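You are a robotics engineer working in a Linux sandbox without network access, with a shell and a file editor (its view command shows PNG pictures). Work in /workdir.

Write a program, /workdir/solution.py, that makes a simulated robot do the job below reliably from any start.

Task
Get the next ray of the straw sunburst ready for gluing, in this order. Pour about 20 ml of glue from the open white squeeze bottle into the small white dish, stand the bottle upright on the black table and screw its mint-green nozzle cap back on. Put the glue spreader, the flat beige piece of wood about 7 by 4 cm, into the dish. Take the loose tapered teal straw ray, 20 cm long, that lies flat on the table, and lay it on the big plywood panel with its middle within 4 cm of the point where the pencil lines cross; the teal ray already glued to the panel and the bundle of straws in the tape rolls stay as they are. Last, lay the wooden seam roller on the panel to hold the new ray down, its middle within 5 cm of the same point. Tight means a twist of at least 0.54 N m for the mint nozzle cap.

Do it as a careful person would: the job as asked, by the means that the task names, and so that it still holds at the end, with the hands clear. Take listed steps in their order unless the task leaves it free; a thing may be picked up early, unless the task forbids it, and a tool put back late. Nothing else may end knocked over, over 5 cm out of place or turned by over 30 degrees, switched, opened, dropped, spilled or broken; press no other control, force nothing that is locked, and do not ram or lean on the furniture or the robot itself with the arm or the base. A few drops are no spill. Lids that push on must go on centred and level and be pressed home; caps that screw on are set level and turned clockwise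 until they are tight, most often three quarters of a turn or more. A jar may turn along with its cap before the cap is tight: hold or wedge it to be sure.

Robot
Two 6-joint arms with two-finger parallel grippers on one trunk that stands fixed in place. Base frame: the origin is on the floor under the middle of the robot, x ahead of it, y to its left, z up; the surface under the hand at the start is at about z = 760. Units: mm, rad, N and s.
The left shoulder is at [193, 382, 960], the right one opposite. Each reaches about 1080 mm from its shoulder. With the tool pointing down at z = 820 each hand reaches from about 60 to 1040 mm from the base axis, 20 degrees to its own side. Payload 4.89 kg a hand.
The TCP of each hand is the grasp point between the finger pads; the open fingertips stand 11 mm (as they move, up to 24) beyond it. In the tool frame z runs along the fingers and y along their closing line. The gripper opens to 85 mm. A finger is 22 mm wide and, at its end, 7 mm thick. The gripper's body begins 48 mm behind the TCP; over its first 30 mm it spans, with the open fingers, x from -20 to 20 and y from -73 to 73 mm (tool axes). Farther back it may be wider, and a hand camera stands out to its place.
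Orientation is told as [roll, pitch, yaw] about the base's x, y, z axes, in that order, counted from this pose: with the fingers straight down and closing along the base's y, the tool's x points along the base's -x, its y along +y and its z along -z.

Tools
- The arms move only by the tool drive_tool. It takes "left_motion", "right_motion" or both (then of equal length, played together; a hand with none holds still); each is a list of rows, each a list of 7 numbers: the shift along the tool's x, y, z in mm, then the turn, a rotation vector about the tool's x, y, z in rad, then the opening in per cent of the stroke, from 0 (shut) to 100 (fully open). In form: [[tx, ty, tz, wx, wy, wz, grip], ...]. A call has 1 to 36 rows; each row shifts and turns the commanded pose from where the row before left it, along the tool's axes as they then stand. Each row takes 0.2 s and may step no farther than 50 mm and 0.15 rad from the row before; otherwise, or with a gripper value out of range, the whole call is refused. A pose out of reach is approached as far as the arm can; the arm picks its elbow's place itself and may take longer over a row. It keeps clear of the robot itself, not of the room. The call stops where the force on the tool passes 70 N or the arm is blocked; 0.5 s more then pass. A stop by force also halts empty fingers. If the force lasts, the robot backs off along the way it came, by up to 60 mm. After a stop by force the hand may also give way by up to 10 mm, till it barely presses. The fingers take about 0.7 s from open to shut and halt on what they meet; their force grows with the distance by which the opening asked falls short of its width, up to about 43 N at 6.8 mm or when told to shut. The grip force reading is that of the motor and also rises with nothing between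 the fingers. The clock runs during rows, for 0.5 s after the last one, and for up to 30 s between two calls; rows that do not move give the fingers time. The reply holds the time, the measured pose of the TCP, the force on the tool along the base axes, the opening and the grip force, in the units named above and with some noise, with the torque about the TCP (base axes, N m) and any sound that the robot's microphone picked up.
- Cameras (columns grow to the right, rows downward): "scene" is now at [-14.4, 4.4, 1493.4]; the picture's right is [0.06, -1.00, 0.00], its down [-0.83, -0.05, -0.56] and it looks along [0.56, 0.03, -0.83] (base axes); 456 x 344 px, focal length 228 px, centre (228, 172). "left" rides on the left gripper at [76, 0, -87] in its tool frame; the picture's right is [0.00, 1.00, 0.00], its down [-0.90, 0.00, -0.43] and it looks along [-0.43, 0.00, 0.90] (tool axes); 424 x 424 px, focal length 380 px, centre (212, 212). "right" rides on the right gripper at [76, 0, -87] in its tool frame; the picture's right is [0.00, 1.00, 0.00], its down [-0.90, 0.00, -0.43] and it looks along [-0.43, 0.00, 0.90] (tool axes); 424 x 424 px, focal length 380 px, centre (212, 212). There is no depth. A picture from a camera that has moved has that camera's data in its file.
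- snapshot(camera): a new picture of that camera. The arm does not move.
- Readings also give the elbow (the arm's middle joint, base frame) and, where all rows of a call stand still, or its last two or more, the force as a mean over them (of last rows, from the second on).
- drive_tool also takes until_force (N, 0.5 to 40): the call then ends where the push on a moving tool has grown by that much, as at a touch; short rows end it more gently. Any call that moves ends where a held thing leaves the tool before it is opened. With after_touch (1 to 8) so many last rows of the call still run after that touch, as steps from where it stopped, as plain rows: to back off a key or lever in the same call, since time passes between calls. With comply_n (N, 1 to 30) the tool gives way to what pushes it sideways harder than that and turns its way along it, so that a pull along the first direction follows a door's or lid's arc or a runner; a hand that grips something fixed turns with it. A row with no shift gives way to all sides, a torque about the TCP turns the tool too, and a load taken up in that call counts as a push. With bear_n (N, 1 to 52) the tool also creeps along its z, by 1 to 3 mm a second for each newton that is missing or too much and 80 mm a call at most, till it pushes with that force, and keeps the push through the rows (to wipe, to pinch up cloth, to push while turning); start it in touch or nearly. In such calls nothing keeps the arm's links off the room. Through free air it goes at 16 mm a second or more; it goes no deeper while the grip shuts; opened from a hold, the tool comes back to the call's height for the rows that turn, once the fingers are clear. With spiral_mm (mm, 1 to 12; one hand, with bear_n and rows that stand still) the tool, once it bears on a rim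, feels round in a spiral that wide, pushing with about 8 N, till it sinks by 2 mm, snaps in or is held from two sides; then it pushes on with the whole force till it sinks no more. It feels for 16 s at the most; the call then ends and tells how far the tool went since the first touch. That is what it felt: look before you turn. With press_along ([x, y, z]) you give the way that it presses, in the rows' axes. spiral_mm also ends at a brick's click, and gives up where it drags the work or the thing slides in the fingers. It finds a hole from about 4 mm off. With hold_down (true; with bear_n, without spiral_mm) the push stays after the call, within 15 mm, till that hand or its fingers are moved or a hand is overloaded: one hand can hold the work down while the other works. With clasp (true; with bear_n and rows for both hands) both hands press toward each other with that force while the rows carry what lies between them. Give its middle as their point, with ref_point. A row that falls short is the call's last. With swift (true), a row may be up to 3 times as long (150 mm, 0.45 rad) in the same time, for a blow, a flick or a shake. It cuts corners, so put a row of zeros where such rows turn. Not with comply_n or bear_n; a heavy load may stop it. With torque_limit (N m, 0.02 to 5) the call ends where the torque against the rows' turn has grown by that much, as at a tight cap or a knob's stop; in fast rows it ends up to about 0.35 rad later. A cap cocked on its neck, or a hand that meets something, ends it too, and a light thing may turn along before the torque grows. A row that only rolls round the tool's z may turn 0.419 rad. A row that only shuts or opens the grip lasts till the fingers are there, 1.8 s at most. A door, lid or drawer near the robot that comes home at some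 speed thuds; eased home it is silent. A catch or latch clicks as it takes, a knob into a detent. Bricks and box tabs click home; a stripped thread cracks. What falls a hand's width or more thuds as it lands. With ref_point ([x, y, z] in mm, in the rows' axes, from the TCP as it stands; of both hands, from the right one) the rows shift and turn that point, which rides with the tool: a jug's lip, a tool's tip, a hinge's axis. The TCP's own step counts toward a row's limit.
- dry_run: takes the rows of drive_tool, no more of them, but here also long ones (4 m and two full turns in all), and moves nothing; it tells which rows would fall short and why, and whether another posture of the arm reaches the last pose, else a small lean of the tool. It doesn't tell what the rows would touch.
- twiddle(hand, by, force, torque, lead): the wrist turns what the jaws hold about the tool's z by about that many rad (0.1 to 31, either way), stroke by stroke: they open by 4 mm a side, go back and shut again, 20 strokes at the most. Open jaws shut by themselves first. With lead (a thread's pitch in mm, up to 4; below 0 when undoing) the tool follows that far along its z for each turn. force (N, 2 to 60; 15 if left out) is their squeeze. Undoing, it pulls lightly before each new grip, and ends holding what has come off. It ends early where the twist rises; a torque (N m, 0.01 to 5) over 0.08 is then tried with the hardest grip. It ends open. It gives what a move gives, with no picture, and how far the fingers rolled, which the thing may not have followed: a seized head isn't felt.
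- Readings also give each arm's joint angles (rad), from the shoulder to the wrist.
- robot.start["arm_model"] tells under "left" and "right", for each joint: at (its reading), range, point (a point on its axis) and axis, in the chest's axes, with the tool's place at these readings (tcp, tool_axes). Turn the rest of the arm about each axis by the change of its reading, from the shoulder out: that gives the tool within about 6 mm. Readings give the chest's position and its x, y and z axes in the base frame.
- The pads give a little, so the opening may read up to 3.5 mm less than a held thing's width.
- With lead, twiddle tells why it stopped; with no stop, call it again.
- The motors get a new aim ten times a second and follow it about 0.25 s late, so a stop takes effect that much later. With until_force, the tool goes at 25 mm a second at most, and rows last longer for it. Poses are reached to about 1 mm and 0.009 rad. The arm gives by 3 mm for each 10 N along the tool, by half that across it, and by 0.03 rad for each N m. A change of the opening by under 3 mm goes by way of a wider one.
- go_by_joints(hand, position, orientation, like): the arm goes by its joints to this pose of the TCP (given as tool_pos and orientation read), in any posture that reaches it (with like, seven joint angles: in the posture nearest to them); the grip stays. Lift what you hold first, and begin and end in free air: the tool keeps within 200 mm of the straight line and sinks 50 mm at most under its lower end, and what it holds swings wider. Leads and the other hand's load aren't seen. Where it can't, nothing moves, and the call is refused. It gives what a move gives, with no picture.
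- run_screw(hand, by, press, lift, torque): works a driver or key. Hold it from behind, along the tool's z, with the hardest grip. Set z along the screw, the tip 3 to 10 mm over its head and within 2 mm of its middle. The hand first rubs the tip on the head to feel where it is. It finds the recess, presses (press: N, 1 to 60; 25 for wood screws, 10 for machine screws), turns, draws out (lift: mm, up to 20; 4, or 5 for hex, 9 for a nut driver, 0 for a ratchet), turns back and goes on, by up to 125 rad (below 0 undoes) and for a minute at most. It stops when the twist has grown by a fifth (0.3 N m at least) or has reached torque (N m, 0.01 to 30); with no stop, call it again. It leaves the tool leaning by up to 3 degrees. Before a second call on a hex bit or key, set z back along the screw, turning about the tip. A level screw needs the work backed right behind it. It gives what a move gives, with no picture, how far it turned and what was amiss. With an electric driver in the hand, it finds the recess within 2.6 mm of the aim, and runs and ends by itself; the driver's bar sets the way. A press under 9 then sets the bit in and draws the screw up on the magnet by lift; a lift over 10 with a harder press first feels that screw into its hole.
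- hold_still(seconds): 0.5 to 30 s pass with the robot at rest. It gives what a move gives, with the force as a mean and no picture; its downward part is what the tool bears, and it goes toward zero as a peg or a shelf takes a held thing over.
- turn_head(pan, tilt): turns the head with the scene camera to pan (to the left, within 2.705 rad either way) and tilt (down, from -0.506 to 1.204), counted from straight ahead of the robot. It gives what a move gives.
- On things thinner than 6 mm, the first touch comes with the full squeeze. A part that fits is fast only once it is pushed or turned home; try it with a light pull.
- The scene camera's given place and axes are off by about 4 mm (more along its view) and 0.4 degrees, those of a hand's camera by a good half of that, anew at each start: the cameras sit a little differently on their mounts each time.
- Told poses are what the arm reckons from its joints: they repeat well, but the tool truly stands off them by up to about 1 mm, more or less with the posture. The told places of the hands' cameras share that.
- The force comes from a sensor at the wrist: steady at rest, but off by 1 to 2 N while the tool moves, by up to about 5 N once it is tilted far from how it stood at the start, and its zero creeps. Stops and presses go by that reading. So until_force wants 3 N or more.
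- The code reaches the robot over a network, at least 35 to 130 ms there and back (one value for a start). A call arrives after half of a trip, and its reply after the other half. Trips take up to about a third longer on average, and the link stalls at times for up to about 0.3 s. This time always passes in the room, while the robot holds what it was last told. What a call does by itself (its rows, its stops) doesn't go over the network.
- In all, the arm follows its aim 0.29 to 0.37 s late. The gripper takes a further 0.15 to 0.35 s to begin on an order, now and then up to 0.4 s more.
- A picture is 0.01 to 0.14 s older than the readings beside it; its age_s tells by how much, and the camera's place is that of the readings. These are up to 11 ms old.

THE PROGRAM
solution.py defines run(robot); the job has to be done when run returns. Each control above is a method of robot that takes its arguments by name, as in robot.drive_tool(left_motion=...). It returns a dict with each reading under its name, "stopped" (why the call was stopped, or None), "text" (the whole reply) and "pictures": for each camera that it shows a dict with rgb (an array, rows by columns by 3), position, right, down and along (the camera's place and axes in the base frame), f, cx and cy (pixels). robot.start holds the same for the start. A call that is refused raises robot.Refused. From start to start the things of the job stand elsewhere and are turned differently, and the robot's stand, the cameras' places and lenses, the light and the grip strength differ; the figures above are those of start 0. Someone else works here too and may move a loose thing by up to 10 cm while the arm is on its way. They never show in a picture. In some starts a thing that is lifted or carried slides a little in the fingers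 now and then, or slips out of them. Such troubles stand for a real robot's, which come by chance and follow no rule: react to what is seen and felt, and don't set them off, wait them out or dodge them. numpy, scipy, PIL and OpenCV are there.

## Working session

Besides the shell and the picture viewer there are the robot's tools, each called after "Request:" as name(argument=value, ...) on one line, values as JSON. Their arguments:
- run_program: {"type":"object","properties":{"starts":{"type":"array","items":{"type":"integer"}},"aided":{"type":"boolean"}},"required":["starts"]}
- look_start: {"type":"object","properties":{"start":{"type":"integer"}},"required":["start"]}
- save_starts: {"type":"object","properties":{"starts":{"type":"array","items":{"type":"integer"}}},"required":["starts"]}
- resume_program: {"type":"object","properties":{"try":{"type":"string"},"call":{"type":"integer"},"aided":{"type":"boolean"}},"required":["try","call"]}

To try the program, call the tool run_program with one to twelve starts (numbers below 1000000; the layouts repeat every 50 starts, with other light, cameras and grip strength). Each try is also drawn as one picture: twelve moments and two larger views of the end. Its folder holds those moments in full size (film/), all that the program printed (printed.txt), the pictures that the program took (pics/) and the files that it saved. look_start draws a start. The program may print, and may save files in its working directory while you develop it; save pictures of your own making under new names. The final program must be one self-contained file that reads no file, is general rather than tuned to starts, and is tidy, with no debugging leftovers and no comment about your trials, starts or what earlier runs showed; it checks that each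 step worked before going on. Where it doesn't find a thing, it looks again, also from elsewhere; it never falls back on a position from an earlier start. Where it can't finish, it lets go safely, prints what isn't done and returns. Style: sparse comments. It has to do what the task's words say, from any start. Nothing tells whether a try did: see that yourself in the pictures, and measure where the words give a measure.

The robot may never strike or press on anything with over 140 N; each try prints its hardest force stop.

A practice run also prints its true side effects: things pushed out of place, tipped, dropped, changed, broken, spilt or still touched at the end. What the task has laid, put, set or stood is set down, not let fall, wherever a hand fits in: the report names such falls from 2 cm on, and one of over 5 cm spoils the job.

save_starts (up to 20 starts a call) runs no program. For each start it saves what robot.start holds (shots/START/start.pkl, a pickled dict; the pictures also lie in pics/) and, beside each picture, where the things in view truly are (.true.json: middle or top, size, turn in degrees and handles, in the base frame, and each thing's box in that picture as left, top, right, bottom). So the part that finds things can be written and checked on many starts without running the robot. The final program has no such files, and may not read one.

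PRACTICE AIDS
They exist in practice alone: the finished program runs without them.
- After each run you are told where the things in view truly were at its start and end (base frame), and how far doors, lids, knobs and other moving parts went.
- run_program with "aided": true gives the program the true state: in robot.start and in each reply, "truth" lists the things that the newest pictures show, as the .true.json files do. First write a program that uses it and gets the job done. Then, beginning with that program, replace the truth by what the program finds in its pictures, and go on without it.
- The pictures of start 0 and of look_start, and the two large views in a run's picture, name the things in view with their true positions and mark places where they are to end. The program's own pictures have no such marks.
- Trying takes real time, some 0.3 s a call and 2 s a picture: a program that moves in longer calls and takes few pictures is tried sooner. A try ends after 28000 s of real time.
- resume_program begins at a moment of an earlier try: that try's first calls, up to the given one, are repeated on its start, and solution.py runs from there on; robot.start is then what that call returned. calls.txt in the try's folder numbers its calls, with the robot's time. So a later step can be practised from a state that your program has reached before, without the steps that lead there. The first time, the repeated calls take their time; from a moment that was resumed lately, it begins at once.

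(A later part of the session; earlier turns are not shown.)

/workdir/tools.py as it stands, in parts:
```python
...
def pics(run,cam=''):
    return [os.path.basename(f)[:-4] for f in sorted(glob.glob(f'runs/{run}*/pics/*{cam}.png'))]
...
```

Request:
run_program(starts=[1,5,13,21], aided=true)

```text
start 1: the program ran to its end; ended at 428 s after 242 calls; force stops 0; side effects: none; picture: runs/021_start1/film.png
truly, at the start (base frame, mm): white glue bottle middle [518.0, 602.0, 833.0], turned -37.0 degrees; white glue dish middle [720.0, 650.0, 774.0], turned 90.0 degrees; black work table top [760.0, 250.0, 760.0], turned 90.0 degrees; veneer glue spreader middle [834.0, 580.0, 762.0], turned -140.0 degrees; cut teal ray middle [600.0, -80.0, 760.0], its own corners [[700.0, -84.0, 760.0], [500.0, -71.0, 760.0], [500.0, -80.0, 760.0], [700.0, -85.0, 760.0]], 100% lying open; pencilled plywood panel middle [699.0, 249.0, 765.0], turned 135.0 degrees; wooden seam roller middle [780.0, 59.0, 773.0], turned 135.0 degrees; veneer slip middle [584.0, 34.0, 760.0], turned 92.0 degrees; seam roller wheel middle [738.0, 8.0, 775.0], turned to -1.4 degrees (shut 0.0, open 360.0); masking tape roll middle [850.0, -60.0, 886.0], turned 70.0 degrees; masking tape roll middle [851.0, -58.0, 850.0], turned -30.0 degrees; mint nozzle cap middle [510.0, 470.0, 786.0], turned 90.0 degrees; long teal straw middle [875.0, -82.0, 889.0], its own corners [[814.0, -70.0, 761.0], [949.0, -109.0, 1008.0], [952.0, -101.0, 1008.0], [817.0, -62.0, 760.0]], 91% lying open; long teal straw middle [884.0, -63.0, 892.0], its own corners [[814.0, -51.0, 760.0], [972.0, -87.0, 1011.0], [974.0, -79.0, 1011.0], [816.0, -43.0, 760.0]], 93% lying open; long teal straw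 middle [891.0, -75.0, 896.0], its own corners [[813.0, -60.0, 760.0], [997.0, -107.0, 1009.0], [1000.0, -99.0, 1009.0], [815.0, -52.0, 760.0]], 100% lying open; masking tape roll middle [849.0, -62.0, 814.0], turned -130.0 degrees
truly, at the end (base frame, mm): white glue bottle middle [501.0, 314.0, 833.0], turned -75.0 degrees; white glue dish middle [722.0, 648.0, 774.0], turned 90.0 degrees; black work table top [760.0, 250.0, 760.0], turned 90.0 degrees; cut teal ray middle [708.0, 243.0, 769.0], its own corners [[774.0, 318.0, 769.0], [639.0, 171.0, 769.0], [645.0, 165.0, 769.0], [775.0, 318.0, 769.0]], 100% lying open; pencilled plywood panel middle [699.0, 249.0, 765.0], turned 135.0 degrees; wooden seam roller middle [710.0, 237.0, 783.0], turned -41.0 degrees; mint nozzle cap middle [501.0, 314.0, 919.0], turned 24.0 degrees; seam roller wheel middle [749.0, 292.0, 784.0], turned to -1.3 degrees (shut 0.0, open 360.0); white straightedge middle [672.0, 380.0, 773.0], turned 90.0 degrees; masking tape roll middle [656.0, 490.0, 814.0], turned -70.0 degrees; masking tape roll middle [656.0, 489.0, 778.0], turned 160.0 degrees; masking tape roll middle [850.0, -60.0, 886.0], turned 70.0 degrees; long teal straw middle [877.0, -50.0, 884.0], its own corners [[823.0, -42.0, 760.0], [944.0, -67.0, 1001.0], [944.0, -59.0, 1001.0], [823.0, -34.0, 761.0]], 82% lying open; masking tape roll middle [851.0, -58.0, 850.0], turned -30.0 degrees; long teal straw middle [884.0, -63.0, 892.0], its own corners [[814.0, -51.0, 760.0], [972.0, -87.0, 1011.0], [974.0, -79.0, 1011.0], [816.0, -43.0, 760.0]], 93% lying open; masking tape roll middle [849.0, -62.0, 814.0], turned -130.0 degrees
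truly, parts that move: seam roller wheel turns from 0 (shut) to 360 (open) degrees: -1.4 at the start, -1.8 to -1.3 on the way, -1.3 at the end; press hand wheel turns from 0 (shut) to 2088 (open) degrees: 0 at the start, 0 to 0 on the way, 0 at the end; press platen slides from 0 (shut) to 58 (open) mm: 0 at the start, 0 to 0 on the way, 0 at the end
 spreader 0.97 [835.85 578.61] 40
   plan move the spreader (left (0 0 0) 0) cost 0
   match spreader 0.95 [835.85 579.61] 40
  [180 t284] left.feel [] -> True [836.1 579.4 781.4] 47.9
  [182 t286] left.grip [0] -> 31.7 [836.  579.2 784. ] 31.7
   [183] truth spreader [835. 579. 804.] -141.0 1 off [ 1.  0. 21.]
   plan carry it (-0.688 0 0) cost 0
   [184] truth spreader [721. 651. 805.] -180.0 1 off [ 2. -0. 22.]
rim [719.86 648.52] 0.7111111111111111
   [186] truth spreader [718. 649. 782.] 180.0 1 off [ 1.  0. 22.]
   [187] truth spreader [719. 647. 776.] 173.0 14 off [-0.  2. 27.]
  [187 t294] left.grip [44] -> 44.6 [718.8 649.2 803.4] 44.6
   [188] truth spreader [722. 652. 778.] -171.0 10 off [ -3.  -3. 140.]
   [189] truth spreader [722. 647. 773.] -172.0 5 off [ -3.   2. 267.]
   match dish 0.99 [723.82 647.08] 0
cross [700.16 251.82] [-10834.   2156.]
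   match roller 0.95 [784.64  51.51] 226
   match ray 0.97 [599.98 -78.49] 357
   match ray 0.94 [599.98 -79.49] -3
  [206 t342] right.feel [] -> True [575.5 -78.1 784.4] 0.0
   [207] truth ray [508. -78. 760.] None None off [-24.  -0.  25.]
   match ray 0.91 [508.38 -77.35] 2
  [214 t357] right.grip [0] -> 1.3 [417.5 -64.8 760.2] 1.3
   [215] truth ray [509. -76. 764.] None None off [-90.  -2.  18.]
   [216] truth ray [509. -79. 819.] None None off [-90.   0.  17.]
   plan carry it (0.736 0 0) cost 0
   [217] truth ray [706. 246. 817.] None None off [-61. -65.  18.]
   [218] truth ray [710. 241. 789.] None None off [-68. -58.  17.]
   [219] truth ray [710. 242. 778.] None None off [-68. -59.  17.]
  [219 t374] right.feel [] -> True [642.  183.4 795.1] 1.3
   [220] truth ray [707. 245. 769.] None None off [-65. -62.  28.]
  [220 t375] right.grip [14] -> 14.5 [642.3 183.1 796.9] 14.5
   [221] truth ray [709. 243. 769.] None None off [-93. -59.  68.]
   match 0.87 [708.   243.86] 48
   match roller 0.95 [784.64  51.51] 226
   plan move the roller (left (0 0 0) 0) cost 6
   match roller 0.91 [780.64  51.51] 225
  [232 t404] left.feel [] -> True [786.6  57.7 782.1] 41.9
  [234 t407] left.grip [0] -> 25.1 [786.8  57.6 784.3] 25.1
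   [235] truth roller [780.  59. 815.] 136.0 1 off [ 7. -2. 11.]
   plan carry it (3.2 0 0) cost 0
   [236] truth roller [710. 237. 815.] -41.0 1 off [-7.  1. 12.]
   [237] truth roller [710. 237. 783.] -41.0 1 off [-7.  1. 11.]
  [237 t419] left.feel [] -> True [703.  238.3 794.1] 25.1
  [238 t420] left.grip [38] -> 38.3 [702.9 238.2 794.2] 38.3
   match 0.90 [705.84 237.76] 50

start 5: the program ran to its end; ended at 238 s after 109 calls; force stops 0; side effects: spreader doesn't lie flat; picture: runs/021_start5/film.png
truly, at the start (base frame, mm): white glue bottle middle [570.0, 591.0, 833.0], turned 148.0 degrees; white glue dish middle [716.0, 618.0, 774.0], turned 113.0 degrees; black work table top [710.0, 200.0, 760.0], turned 90.0 degrees; veneer glue spreader middle [732.0, 489.0, 762.0], turned -108.0 degrees; cut teal ray middle [550.0, -130.0, 760.0], its own corners [[650.0, -134.0, 760.0], [450.0, -121.0, 760.0], [450.0, -130.0, 760.0], [650.0, -135.0, 760.0]], 100% lying open; pencilled plywood panel middle [649.0, 199.0, 765.0], turned 135.0 degrees; wooden seam roller middle [569.0, -96.0, 773.0], turned 93.0 degrees; veneer slip middle [534.0, -16.0, 760.0], turned 92.0 degrees; seam roller wheel middle [503.0, -106.0, 775.0], turned to -1.4 degrees (shut 0.0, open 360.0); masking tape roll middle [800.0, -110.0, 886.0], turned 70.0 degrees; long teal straw middle [827.0, -100.0, 884.0], its own corners [[773.0, -92.0, 760.0], [894.0, -117.0, 1001.0], [894.0, -109.0, 1001.0], [773.0, -84.0, 761.0]], 82% lying open; masking tape roll middle [801.0, -108.0, 850.0], turned -30.0 degrees; long teal straw middle [834.0, -113.0, 892.0], its own corners [[764.0, -101.0, 760.0], [922.0, -137.0, 1011.0], [924.0, -129.0, 1011.0], [766.0,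 -93.0, 760.0]], 93% lying open; long teal straw middle [825.0, -132.0, 889.0], its own corners [[764.0, -120.0, 761.0], [899.0, -159.0, 1008.0], [902.0, -151.0, 1008.0], [767.0, -112.0, 760.0]], 91% lying open; long teal straw middle [828.0, -133.0, 892.0], its own corners [[764.0, -121.0, 761.0], [905.0, -161.0, 1013.0], [908.0, -153.0, 1012.0], [767.0, -113.0, 760.0]], 88% lying open; long teal straw middle [841.0, -125.0, 896.0], its own corners [[763.0, -110.0, 760.0], [947.0, -157.0, 1009.0], [950.0, -149.0, 1009.0], [765.0, -102.0, 760.0]], 100% lying open
truly, at the end (base frame, mm): white glue bottle middle [570.0, 591.0, 833.0], turned 148.0 degrees; white glue dish middle [716.0, 618.0, 774.0], turned 113.0 degrees; black work table top [710.0, 200.0, 760.0], turned 90.0 degrees; veneer glue spreader middle [717.0, 617.0, 773.0], turned -149.0 degrees; cut teal ray middle [658.0, 196.0, 769.0], its own corners [[718.0, 275.0, 769.0], [601.0, 113.0, 769.0], [594.0, 119.0, 769.0], [717.0, 276.0, 769.0]], 100% lying open; pencilled plywood panel middle [649.0, 199.0, 765.0], turned 135.0 degrees; wooden seam roller middle [660.0, 190.0, 783.0], turned -35.0 degrees; seam roller wheel middle [693.0, 248.0, 784.0], turned to -6.2 degrees (shut 0.0, open 360.0); white straightedge middle [622.0, 330.0, 773.0], turned 90.0 degrees; masking tape roll middle [606.0, 440.0, 814.0], turned -70.0 degrees; masking tape roll middle [606.0, 439.0, 778.0], turned 160.0 degrees; mint nozzle cap middle [460.0, 420.0, 786.0], turned 90.0 degrees; masking tape roll middle [800.0, -110.0, 886.0], turned 70.0 degrees; long teal straw middle [827.0, -100.0, 884.0], its own corners [[773.0, -92.0, 760.0], [894.0, -117.0, 1001.0], [894.0, -109.0, 1001.0], [773.0, -84.0, 761.0]],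 82% lying open; masking tape roll middle [801.0, -108.0, 850.0], turned -30.0 degrees; long teal straw middle [834.0, -113.0, 892.0], its own corners [[764.0, -101.0, 760.0], [922.0, -137.0, 1011.0], [924.0, -129.0, 1011.0], [766.0, -93.0, 760.0]], 93% lying open
truly, parts that move: seam roller wheel turns from 0 (shut) to 360 (open) degrees: -1.4 at the start, -6.3 to -1.4 on the way, -6.2 at the end; press platen slides from 0 (shut) to 58 (open) mm: 0 at the start, 0 to 0 on the way, 0 at the end; press hand wheel turns from 0 (shut) to 2088 (open) degrees: 0 at the start, 0 to 0 on the way, 0 at the end
. 773.] -149.0 6 off [ 0. -2. 30.]
  [33 t72] left.grip [44] -> 44.5 [717.4 615.1 802.9] 44.5
   match dish 0.48 [719.25 614.81] 0
dish unseen
cross [650.7  200.61] [-12008.   2804.]
   match roller 0.92 [ 568.61 -101.52] 183
   match ray 0.71 [ 550.28 -130.19] 357
   match roller 0.93 [ 568.61 -101.52] 183
   plan move the roller (left (0 0 0) 0) cost 0
   match roller 0.92 [ 564.61 -102.85] 183
  [56 t119] left.feel [] -> True [ 572.4 -102.   782.2] 42.0
  [58 t121] left.grip [0] -> 24.8 [ 572.4 -101.8  784.4] 24.8
   [59] truth roller [569. -96. 815.] 94.0 1 off [ 4. -6. 11.]
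   plan carry it (3.86 0 0) cost 0
   [60] truth roller [768.  59. 814.] -45.0 1 off [-7.  2. 12.]
   [61] truth roller [768.  59. 773.] -45.0 1 off [-6.  1. 11.]
  [61 t134] left.feel [] -> True [761.5  60.4 784.1] 24.8
  [62 t135] left.grip [38] -> 38.0 [761.5  60.4 784.1] 38.0
   match roller 0.95 [766.28  61.81] 45
   match ray 0.96 [ 551.28 -130.19] 357
   match ray 0.92 [ 550.28 -130.19] -3
  [73 t159] right.feel [] -> True [ 525.9 -129.2  784.8] 0.0
   [74] truth ray [ 458. -128.  760.] None None off [-24.  -1.  25.]
   match ray 0.86 [ 457.98 -129.04] 2
  [81 t174] right.grip [0] -> 1.2 [ 367.4 -116.3  760.6] 1.2
   [82] truth ray [ 458. -126.  766.] None None off [-90.  -2.  15.]
   [83] truth ray [ 458. -127.  822.] None None off [-89.  -2.  14.]
   plan carry it (0.755 0 0) cost 0
   [84] truth ray [658. 192. 821.] None None off [-64. -62.  14.]
   [85] truth ray [643. 203. 785.] None None off [-50. -71.  21.]
   [86] truth ray [658. 193. 781.] None None off [-66. -61.  14.]
  [86 t190] right.feel [] -> True [592.1 132.4 795.4] 1.2
   [87] truth ray [657. 196. 769.] None None off [-65. -64.  28.]
  [87 t191] right.grip [14] -> 14.0 [592.4 132.4 796.9] 14.0
   match 0.89 [658.54 196.66] 53
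   match roller 0.94 [766.28  61.81] 45
   plan move the roller (left (0 0 0) 0) cost 0
   match roller 0.92 [768.95  63.15] 45
  [99 t220] left.feel [] -> True [763.8  57.3 781.6] 42.0
   [101] truth roller [771.  57. 773.] -42.0 1 off [-7.  0. 11.]
  [101 t222] left.grip [0] -> 25.2 [763.6  57.4 783.8] 25.2
   [102] truth roller [771.  57. 815.] -42.0 1 off [-7.  0. 11.]
   plan carry it (0.145 0 0) cost 0
   [103] truth roller [660. 190. 816.] -34.0 0 off [-6. -0. 11.]
   [104] truth roller [660. 190. 783.] -35.0 0 off [-6. -1. 11.]
  [104 t229] left.feel [] -> True [653.5 189.  793.7] 25.2
  [105 t231] left.grip [38] -> 38.0 [653.4 188.9 793.7] 38.0
   match 0.94 [656.29 187.43] 56

start 13: the program ran to its end; ended at 263 s after 111 calls; force stops 0; side effects: none; picture: runs/021_start13/film.png
truly, at the start (base frame, mm): white glue bottle middle [647.0, 616.0, 833.0], turned -111.0 degrees; white glue dish middle [797.0, 645.0, 774.0], turned 60.0 degrees; black work table top [810.0, 250.0, 760.0], turned 90.0 degrees; veneer glue spreader middle [1011.0, 516.0, 762.0], turned -178.0 degrees; cut teal ray middle [650.0, -80.0, 760.0], its own corners [[750.0, -84.0, 760.0], [550.0, -71.0, 760.0], [550.0, -80.0, 760.0], [750.0, -85.0, 760.0]], 100% lying open; pencilled plywood panel middle [749.0, 249.0, 765.0], turned 135.0 degrees; wooden seam roller middle [830.0, 59.0, 773.0], turned 135.0 degrees; veneer slip middle [634.0, 34.0, 760.0], turned 92.0 degrees; seam roller wheel middle [788.0, 8.0, 775.0], turned to -1.4 degrees (shut 0.0, open 360.0); small hammer middle [654.0, -205.0, 771.0], turned 28.0 degrees
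truly, at the end (base frame, mm): white glue bottle middle [647.0, 616.0, 833.0], turned -111.0 degrees; white glue dish middle [797.0, 645.0, 774.0], turned 60.0 degrees; black work table top [810.0, 250.0, 760.0], turned 90.0 degrees; veneer glue spreader middle [797.0, 645.0, 772.0], turned -93.0 degrees; cut teal ray middle [754.0, 248.0, 769.0], its own corners [[819.0, 323.0, 769.0], [685.0, 176.0, 769.0], [691.0, 171.0, 769.0], [820.0, 323.0, 769.0]], 100% lying open; pencilled plywood panel middle [749.0, 249.0, 765.0], turned 135.0 degrees; wooden seam roller middle [752.0, 245.0, 783.0], turned -40.0 degrees; seam roller wheel middle [790.0, 300.0, 784.0], turned to -3.6 degrees (shut 0.0, open 360.0); white straightedge middle [722.0, 380.0, 773.0], turned 90.0 degrees; masking tape roll middle [706.0, 490.0, 814.0], turned -70.0 degrees; masking tape roll middle [706.0, 489.0, 778.0], turned 160.0 degrees; mint nozzle cap middle [560.0, 470.0, 786.0], turned 90.0 degrees; masking tape roll middle [900.0, -60.0, 886.0], turned 70.0 degrees; long teal straw middle [927.0, -50.0, 884.0], its own corners [[873.0, -42.0, 760.0], [994.0, -67.0, 1001.0], [994.0, -59.0, 1001.0], [873.0, -34.0, 761.0]], 82% lying open; masking tape roll middle [901.0, -58.0, 850.0], turned -30.0 degrees; long teal straw middle [934.0, -63.0, 892.0], its own corners [[864.0, -51.0, 760.0], [1022.0, -87.0, 1011.0], [1024.0, -79.0, 1011.0], [866.0, -43.0, 760.0]], 93% lying open
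truly, parts that move: seam roller wheel turns from 0 (shut) to 360 (open) degrees: -1.4 at the start, -3.6 to -1.4 on the way, -3.6 at the end; press hand wheel turns from 0 (shut) to 2088 (open) degrees: 0 at the start, 0 to 0 on the way, 0 at the end; press platen slides from 0 (shut) to 58 (open) mm: 0 at the start, 0 to 0 on the way, 0 at the end
eader 0.48 [ 573. 1082.] 103
   match spreader 0.61 [ 966. -351.] 4
   match spreader 0.59 [919.   5.] 38
   match spreader 0.55 [948. 313.] 136
   match spreader 0.97 [1013.  512.] 4
   plan move the spreader (left (0 0.209 0) 3) cost 15
   match spreader 0.96 [1012.  512.] 2
  [48 t117] left.feel [] -> True [1007.8  511.8  782.9] 48.4
   [50] truth spreader [1012.  512.  762.] -176.0 0 off [-4. -0. 24.]
  [50 t119] left.grip [0] -> 31.7 [1008.   511.7  785.5] 31.7
   [51] truth spreader [1012.  512.  804.] -176.0 0 off [-4. -0. 23.]
   plan carry it (1.54 0 0) cost 0
   [52] truth spreader [800. 642. 806.] -87.0 0 off [ 0. -4. 23.]
rim [800.84 644.15] 0.35555555555555557
   [54] truth spreader [801. 644. 783.] -88.0 0 off [ 1. -4. 23.]
   [55] truth spreader [797. 645. 772.] -93.0 1 off [ 4. -6. 34.]
  [55 t127] left.grip [44] -> 44.5 [801.5 639.5 806.5] 44.5
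   match dish 0.88 [800.8  641.68] 0
cross [746.91 255.21] [-4658. -2690.]
   match roller 0.95 [832.84  48.66] 226
   match ray 0.99 [647.51 -75.67] 357
   match ray 0.96 [651.51 -74.67] -2
  [74 t177] right.feel [] -> True [626.1 -73.5 785.2] 0.0
   [75] truth ray [560. -79. 760.] None None off [-25.   5.  25.]
   match ray 0.95 [558.78 -73.82] 2
  [82 t192] right.grip [0] -> 1.3 [469.3 -60.2 760.7] 1.3
   [83] truth ray [ 553. -101.  772.] None None off [-84.  27.  10.]
   [84] truth ray [558. -71. 811.] None None off [-90.  -3.  25.]
   plan carry it (0.75 0 0) cost 0
   [85] truth ray [754. 247. 809.] None None off [-63. -62.  25.]
   [86] truth ray [757. 245. 783.] None None off [-69. -58.  23.]
   [87] truth ray [757. 245. 773.] None None off [-68. -58.  23.]
  [87 t209] right.feel [] -> True [688.6 187.1 796.1] 1.3
   [88] truth ray [754. 248. 769.] None None off [-65. -61.  28.]
  [88 t210] right.grip [14] -> 14.0 [688.6 187.  797.5] 14.0
   match 0.86 [750.75 252.25] 49
   match roller 0.78 [830.18  59.33] 225
   plan move the roller (left (0 0 0) 0) cost 0
   match roller 0.94 [828.84  52.66] 226
  [101 t239] left.feel [] -> True [835.5  58.2 782.2] 41.9
  [103 t242] left.grip [0] -> 24.8 [834.6  58.5 784.7] 24.8
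   [104] truth roller [828.  60. 815.] 137.0 1 off [ 7. -2. 11.]
   plan carry it (3.2 0 0) cost 0
   [105] truth roller [752. 245. 815.] -40.0 1 off [-6.  1. 12.]
   [106] truth roller [752. 245. 783.] -40.0 1 off [-6.  1. 11.]
  [106 t254] left.feel [] -> True [746.  245.8 794.3] 24.8
  [107 t256] left.grip [38] -> 38.0 [746.  245.9 794.3] 38.0
   match 0.93 [749.23 244.04] 51

start 21: the program ran to its end; ended at 180 s after 83 calls; force stops 0; side effects: hammer was pushed out of place; panel was pushed out of place; picture: runs/021_start21/film.png
truly, at the start (base frame, mm): white glue bottle middle [532.0, 462.0, 833.0], turned 172.0 degrees; white glue dish middle [660.0, 535.0, 774.0], turned 104.0 degrees; black work table top [760.0, 150.0, 760.0], turned 90.0 degrees; veneer glue spreader middle [833.0, 496.0, 762.0], turned 30.0 degrees; cut teal ray middle [600.0, -180.0, 760.0], its own corners [[700.0, -184.0, 760.0], [500.0, -171.0, 760.0], [500.0, -180.0, 760.0], [700.0, -185.0, 760.0]], 100% lying open; pencilled plywood panel middle [699.0, 149.0, 765.0], turned 135.0 degrees; wooden seam roller middle [1000.0, 34.0, 773.0], turned -152.0 degrees; veneer slip middle [584.0, -66.0, 760.0], turned 92.0 degrees; masking tape roll middle [656.0, 390.0, 814.0], turned -70.0 degrees; straw sliver middle [654.0, 389.0, 787.0], its own corners [[674.0, 356.0, 760.0], [632.0, 418.0, 817.0], [635.0, 420.0, 817.0], [677.0, 358.0, 760.0]], 100% lying open; mint nozzle cap middle [510.0, 370.0, 786.0], turned 90.0 degrees; red glue brush middle [570.0, 625.0, 764.0], turned 6.0 degrees; masking tape roll middle [656.0, 389.0, 778.0], turned 160.0 degrees; masking tape roll middle [850.0, -160.0, 886.0], turned 70.0 degrees; straw sliver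 middle [675.0, 396.0, 761.0], its own corners [[687.0, 374.0, 760.0], [669.0, 420.0, 760.0], [664.0, 418.0, 760.0], [681.0, 372.0, 760.0]], 100% lying open; press hand wheel middle [591.0, 885.0, 1016.0], turned to 0.0 degrees (shut 0.0, open 2088.0)
truly, at the end (base frame, mm): white glue bottle middle [532.0, 462.0, 833.0], turned 172.0 degrees; white glue dish middle [660.0, 535.0, 774.0], turned 104.0 degrees; black work table top [760.0, 150.0, 760.0], turned 90.0 degrees; veneer glue spreader middle [835.0, 501.0, 762.0], turned 31.0 degrees; cut teal ray middle [771.0, 247.0, 769.0], its own corners [[821.0, 333.0, 769.0], [716.0, 163.0, 769.0], [724.0, 158.0, 769.0], [822.0, 332.0, 769.0]], 100% lying open; pencilled plywood panel middle [766.0, 252.0, 765.0], turned 142.0 degrees; wooden seam roller middle [1000.0, 34.0, 773.0], turned -152.0 degrees; small hammer middle [693.0, 137.0, 795.0], turned 52.0 degrees; white straightedge middle [724.0, 343.0, 773.0], turned 108.0 degrees; masking tape roll middle [653.0, 396.0, 814.0], turned -66.0 degrees; masking tape roll middle [654.0, 396.0, 778.0], turned 164.0 degrees; masking tape roll middle [850.0, -160.0, 886.0], turned 70.0 degrees; mint nozzle cap middle [510.0, 370.0, 786.0], turned 90.0 degrees; long teal straw middle [877.0, -150.0, 884.0], its own corners [[823.0, -142.0, 760.0], [944.0, -167.0, 1001.0], [944.0, -159.0, 1001.0], [823.0, -134.0, 761.0]], 82% lying open; masking tape roll middle [851.0, -158.0, 850.0], turned -30.0 degrees; masking tape roll middle [849.0, -162.0, 814.0], turned -130.0 degrees
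truly, parts that move: press hand wheel turns from 0 (shut) to 2088 (open) degrees: 0 at the start, 0 to 0 on the way, 0 at the end; press platen slides from 0 (shut) to 58 (open) mm: 0 at the start, 0 to 0 on the way, 0 at the end
   match 0.89 [703.33 149.67] 45
  [13 t37] right.feel [] -> False [ 427.1 -120.5  772.1] 0.0
  [14 t39] right.feel [] -> True [ 438.5 -120.1  772.3] 0.0
   match dish 0.87 [662.47 536.9 ] 0
   match spreader 0.97 [834.47 497.24] 31
   plan move the spreader (left (0 0 0) 0) cost 0
   match spreader 0.94 [833.47 498.24] 31
  [26 t59] left.feel [] -> True [833.6 498.4 781. ] 48.3
  [28 t62] left.grip [0] -> 31.7 [833.5 498.6 783.5] 31.7
   [29] STOP stopped in row 4 (left hand): the held thing left the tool; the commanded pose is now the measured one
Trouble: the left hand did not get through: stopped in row 4 (left hand): the held thing left the tool; the commanded pose is now the measured one.
  [30 t66] left.grip [16.0] -> 16.0 [833.7 498.5 825.6] 16.0
  [34 t75] right.grip [16.0] -> 16.0 [ 349.3 -479.3 1140.4] 16.0
cross [702.   148.32] [-10168.   1638.]
   match roller 0.65 [ 620.51 -308.88] 28
   match roller 0.72 [ 615.17 -307.55] 29
   match ray 0.97 [ 600.54 -182.79] 357
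   match ray 0.93 [ 600.54 -182.79] -3
  [47 t102] right.feel [] -> True [ 575.7 -182.   784.3] 0.0
   [48] truth ray [ 507. -178.  760.] None None off [-24.  -4.  24.]
   match ray 0.91 [ 507.48 -179.64] 2
  [55 t119] right.grip [0] -> 1.3 [ 417.4 -167.   760.2] 1.3
   [56] truth ray [ 507. -178.  768.] None None off [-90.  -3.  14.]
   [57] truth ray [ 507. -178.  823.] None None off [-90.  -3.  13.]
   plan carry it (0.74 0 0) cost 0
   [58] truth ray [709. 140. 821.] None None off [-63. -63.  14.]
   [59] truth ray [712. 137. 794.] None None off [-69. -57.  11.]
   [60] truth ray [709. 140. 782.] None None off [-66. -60.  13.]
  [60 t135] right.feel [] -> True [642.9  80.2 794.7] 1.3
   [61] truth ray [704. 144. 769.] None None off [-61. -64.  27.]
  [61 t137] right.grip [14] -> 14.4 [643.2  80.1 796.2] 14.4
   match 0.86 [705.84 143.37] 53
   match roller 0.65 [ 620.51 -308.88] 29
   match roller 0.72 [ 615.17 -307.55] 29
   plan move the roller (right (0 0 0) 0) cost 15
   match roller 0.64 [ 621.84 -304.88] 27
  [74 t163] right.feel [] -> True [ 614.9 -309.2  781.8] 42.4
  [76 t166] right.grip [0] -> 23.2 [ 614.8 -309.   783.7] 23.2
   plan carry it (0.447 0 0) cost 0
   [78] truth spreader [835. 501. 762.] 31.0 0 off [-133. -364.   64.]
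  [79 t175] right.feel [] -> True [702.9 138.7 818.3] 22.7
  [80 t176] right.grip [38] -> 38.4 [702.8 137.5 819.5] 38.4
   [83] truth ray [771. 247. 769.] None None off [ -92. -118.  191.]
   match 0.74 [737.48 165.97] 236
```

```bash
cd /workdir
grep -v "truth bottle" runs/021_start1/printed.txt | head -100 | cut -c1-130 | awk '/tilt/{printf "%s/%s ", $2,$5; next}{print}'; python -c "
from tools import *
ims=[]
for run in('021_start1','021_start5','021_start13'):
    ns=pics(run,'left');print(run,ns)
"
```

```text
   match 0.90 [703.33 250.  ] 45
  [13 t38] right.feel [] -> False [428.  -20.6 771.4] 0.0
  [14 t40] right.feel [] -> True [438.4 -19.9 771.4] 0.0
   match dish 0.97 [723.19 649.94] 0
   match bottle 0.97 [518.85 601.61] 0
   plan reach the bottle -0.583 cost 0
   match bottle 0.92 [518.85 602.11] 0
  [26 t66] left.grip [0] -> 70.3 [517.1 602.9 802.2] 70.3
   plan see the dish (1.31 430 2.62) cost 64
   plan pour -0.436 cost 0
   plan carry it (0.149 0 0) cost 0
settled [np.float64(23.0)]
80.4/23.0 80.8/23.0 81.2/23.0 81.6/23.0 82.0/23.0 82.4/23.0 82.8/23.0 83.2/23.0 83.6/23.0 84.0/23.0 84.4/23.0 84.8/23.0 85.2/23.0 85.6/23.0 86.0/23.0 86.4/23.0 86.8/23.0 87.2/22.6 87.6/32.5 88.0/30.2 88.4/25.8 88.8/24.6 88.8/22.6 88.8/22.6 88.8/22.2 89.2/21.8 89.6/20.1 90.0/16.7 90.0/14.6 90.0/12.0 90.0/11.1 90.0/11.1 90.0/11.1 90.4/9.8 90.8/6.2 90.8/5.7 90.8/4.4 90.8/3.5 90.8/-0.3 settled [np.float64(-0.7397103514303822)]
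   plan stand the bottle -1.22 cost 2
   plan carry it (-0.786 -180 0) cost 36
  [120 t157] left.feel [] -> True [499.7 315.8 802.4] 70.3
  [121 t158] left.grip [85.0] -> 84.8 [499.7 315.8 802.4] 84.8
   plan hold the bottle 0.873 cost 3
   match bottle 0.94 [501.4 314. ] 0
  [130 t186] right.grip [0] -> 70.3 [497.8 310.5 804.4] 70.3
   match bottle 0.93 [502.4 313.5] 0
   match bottle 0.79 [500.9 313.5] 0
neck [502.4 313.5] [500.9 313.5]
   plan reach the cap 2.51 cost 0
   match cap 0.95 [511.19 469.94] 0
  [138 t202] left.feel [] -> False [511.8 470.4 786.5] 66.0
  [139 t203] left.grip [39] -> 42.2 [511.8 470.4 786.5] 42.2
  [140 t204] left.grip [62] -> 62.0 [511.8 470.4 786.6] 62.0
  [142 t210] left.grip [0] -> 41.9 [512.2 470.1 786.4] 41.9
   [143] truth cap [511. 470. 947.] 90.0 1 off [ 1. -0.  0.] [ -13. -160. -143.]
   plan carry it (0.262 0 0) cost 0
   [144] truth cap [502. 314. 947.] 105.0 0 off [ 1. -0.  0.] [  -4.   -4. -143.]
   [146] truth cap [502. 313. 924.] 105.0 0 off [0. 0. 0.] [  -4.   -3. -120.]
  [146 t220] left.feel [] -> True [502.1 313.4 924.3] 41.9
screw [502.1 313.7 920.9] [-0.12  0.07  0.07] None
  [149 t232] left.grip [52] -> 52.1 [502.  313.7 920.9] 52.1
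  [151 t238] left.grip [0] -> 41.9 [501.8 313.7 919.5] 41.9
   [152] STOP stopped in row 20 (left hand): the torque grew by the amount asked; the commanded pose is now the measured one
screw [502.2 313.5 918.5] [-0.07  0.06 -0.46] stopped in row 20 (left hand): the torque grew by the amount asked; the commanded po
  torque -0.49
  torque 0.1
  torque 0.48000000000000004
  torque 0.5299999999999999
  torque 0.6499999999999999
  torque 0.73
  torque 0.83
  [166 t258] left.grip [60] -> 60.1 [502.2 313.7 918.3] 60.1
  [168 t260] right.grip [85.0] -> 85.1 [498.2 310.7 804.6] 85.1
   match dish 0.99 [723.16 650.41] 0
   match spreader 0.97 [835.85 578.61] 40
   plan move the spreader (left (0 0 0) 0) cost 0
   match spreader 0.95 [835.85 579.61] 40
  [180 t284] left.feel [] -> True [836.1 579.4 781.4] 47.9
  [182 t286] left.grip [0] -> 31.7 [836.  579.2 784. ] 31.7
   [183] truth spreader [835. 579. 804.] -141.0 1 off [ 1.  0. 21.]
   plan carry it (-0.688 0 0) cost 0
   [184] truth spreader [721. 651. 805.] -180.0 1 off [ 2. -0. 22.]
rim [719.86 648.52] 0.7111111111111111
   [186] truth spreader [718. 649. 782.] 180.0 1 off [ 1.  0. 22.]
   [187] truth spreader [719. 647. 776.] 173.0 14 off [-0.  2. 27.]
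  [187 t294] left.grip [44] -> 44.6 [718.8 649.2 803.4] 44.6
021_start1 ['000_left', '007_left', '010_left', '012_left', '026_left', '029_left', '032_left', '151_left', '155_left', '157_left', '161_left', '204_left', '206_left', '208_left', '216_left', '222_left', '232_left', '264_left', '267_left', '280_left', '000_left', '007_left', '010_left', '012_left', '026_left', '036_left', '039_left', '041_left', '043_left', '055_left', '057_left', '060_left', '068_left', '076_left', '086_left', '125_left', '138_left']
021_start5 ['000_left', '007_left', '010_left', '012_left', '026_left', '028_left', '031_left', '040_left', '046_left', '069_left', '084_left', '120_left', '122_left', '136_left']
021_start13 ['000_left', '007_left', '010_left', '012_left', '026_left', '036_left', '039_left', '041_left', '043_left', '055_left', '057_left', '060_left', '068_left', '076_left', '086_left', '125_left', '138_left']
```

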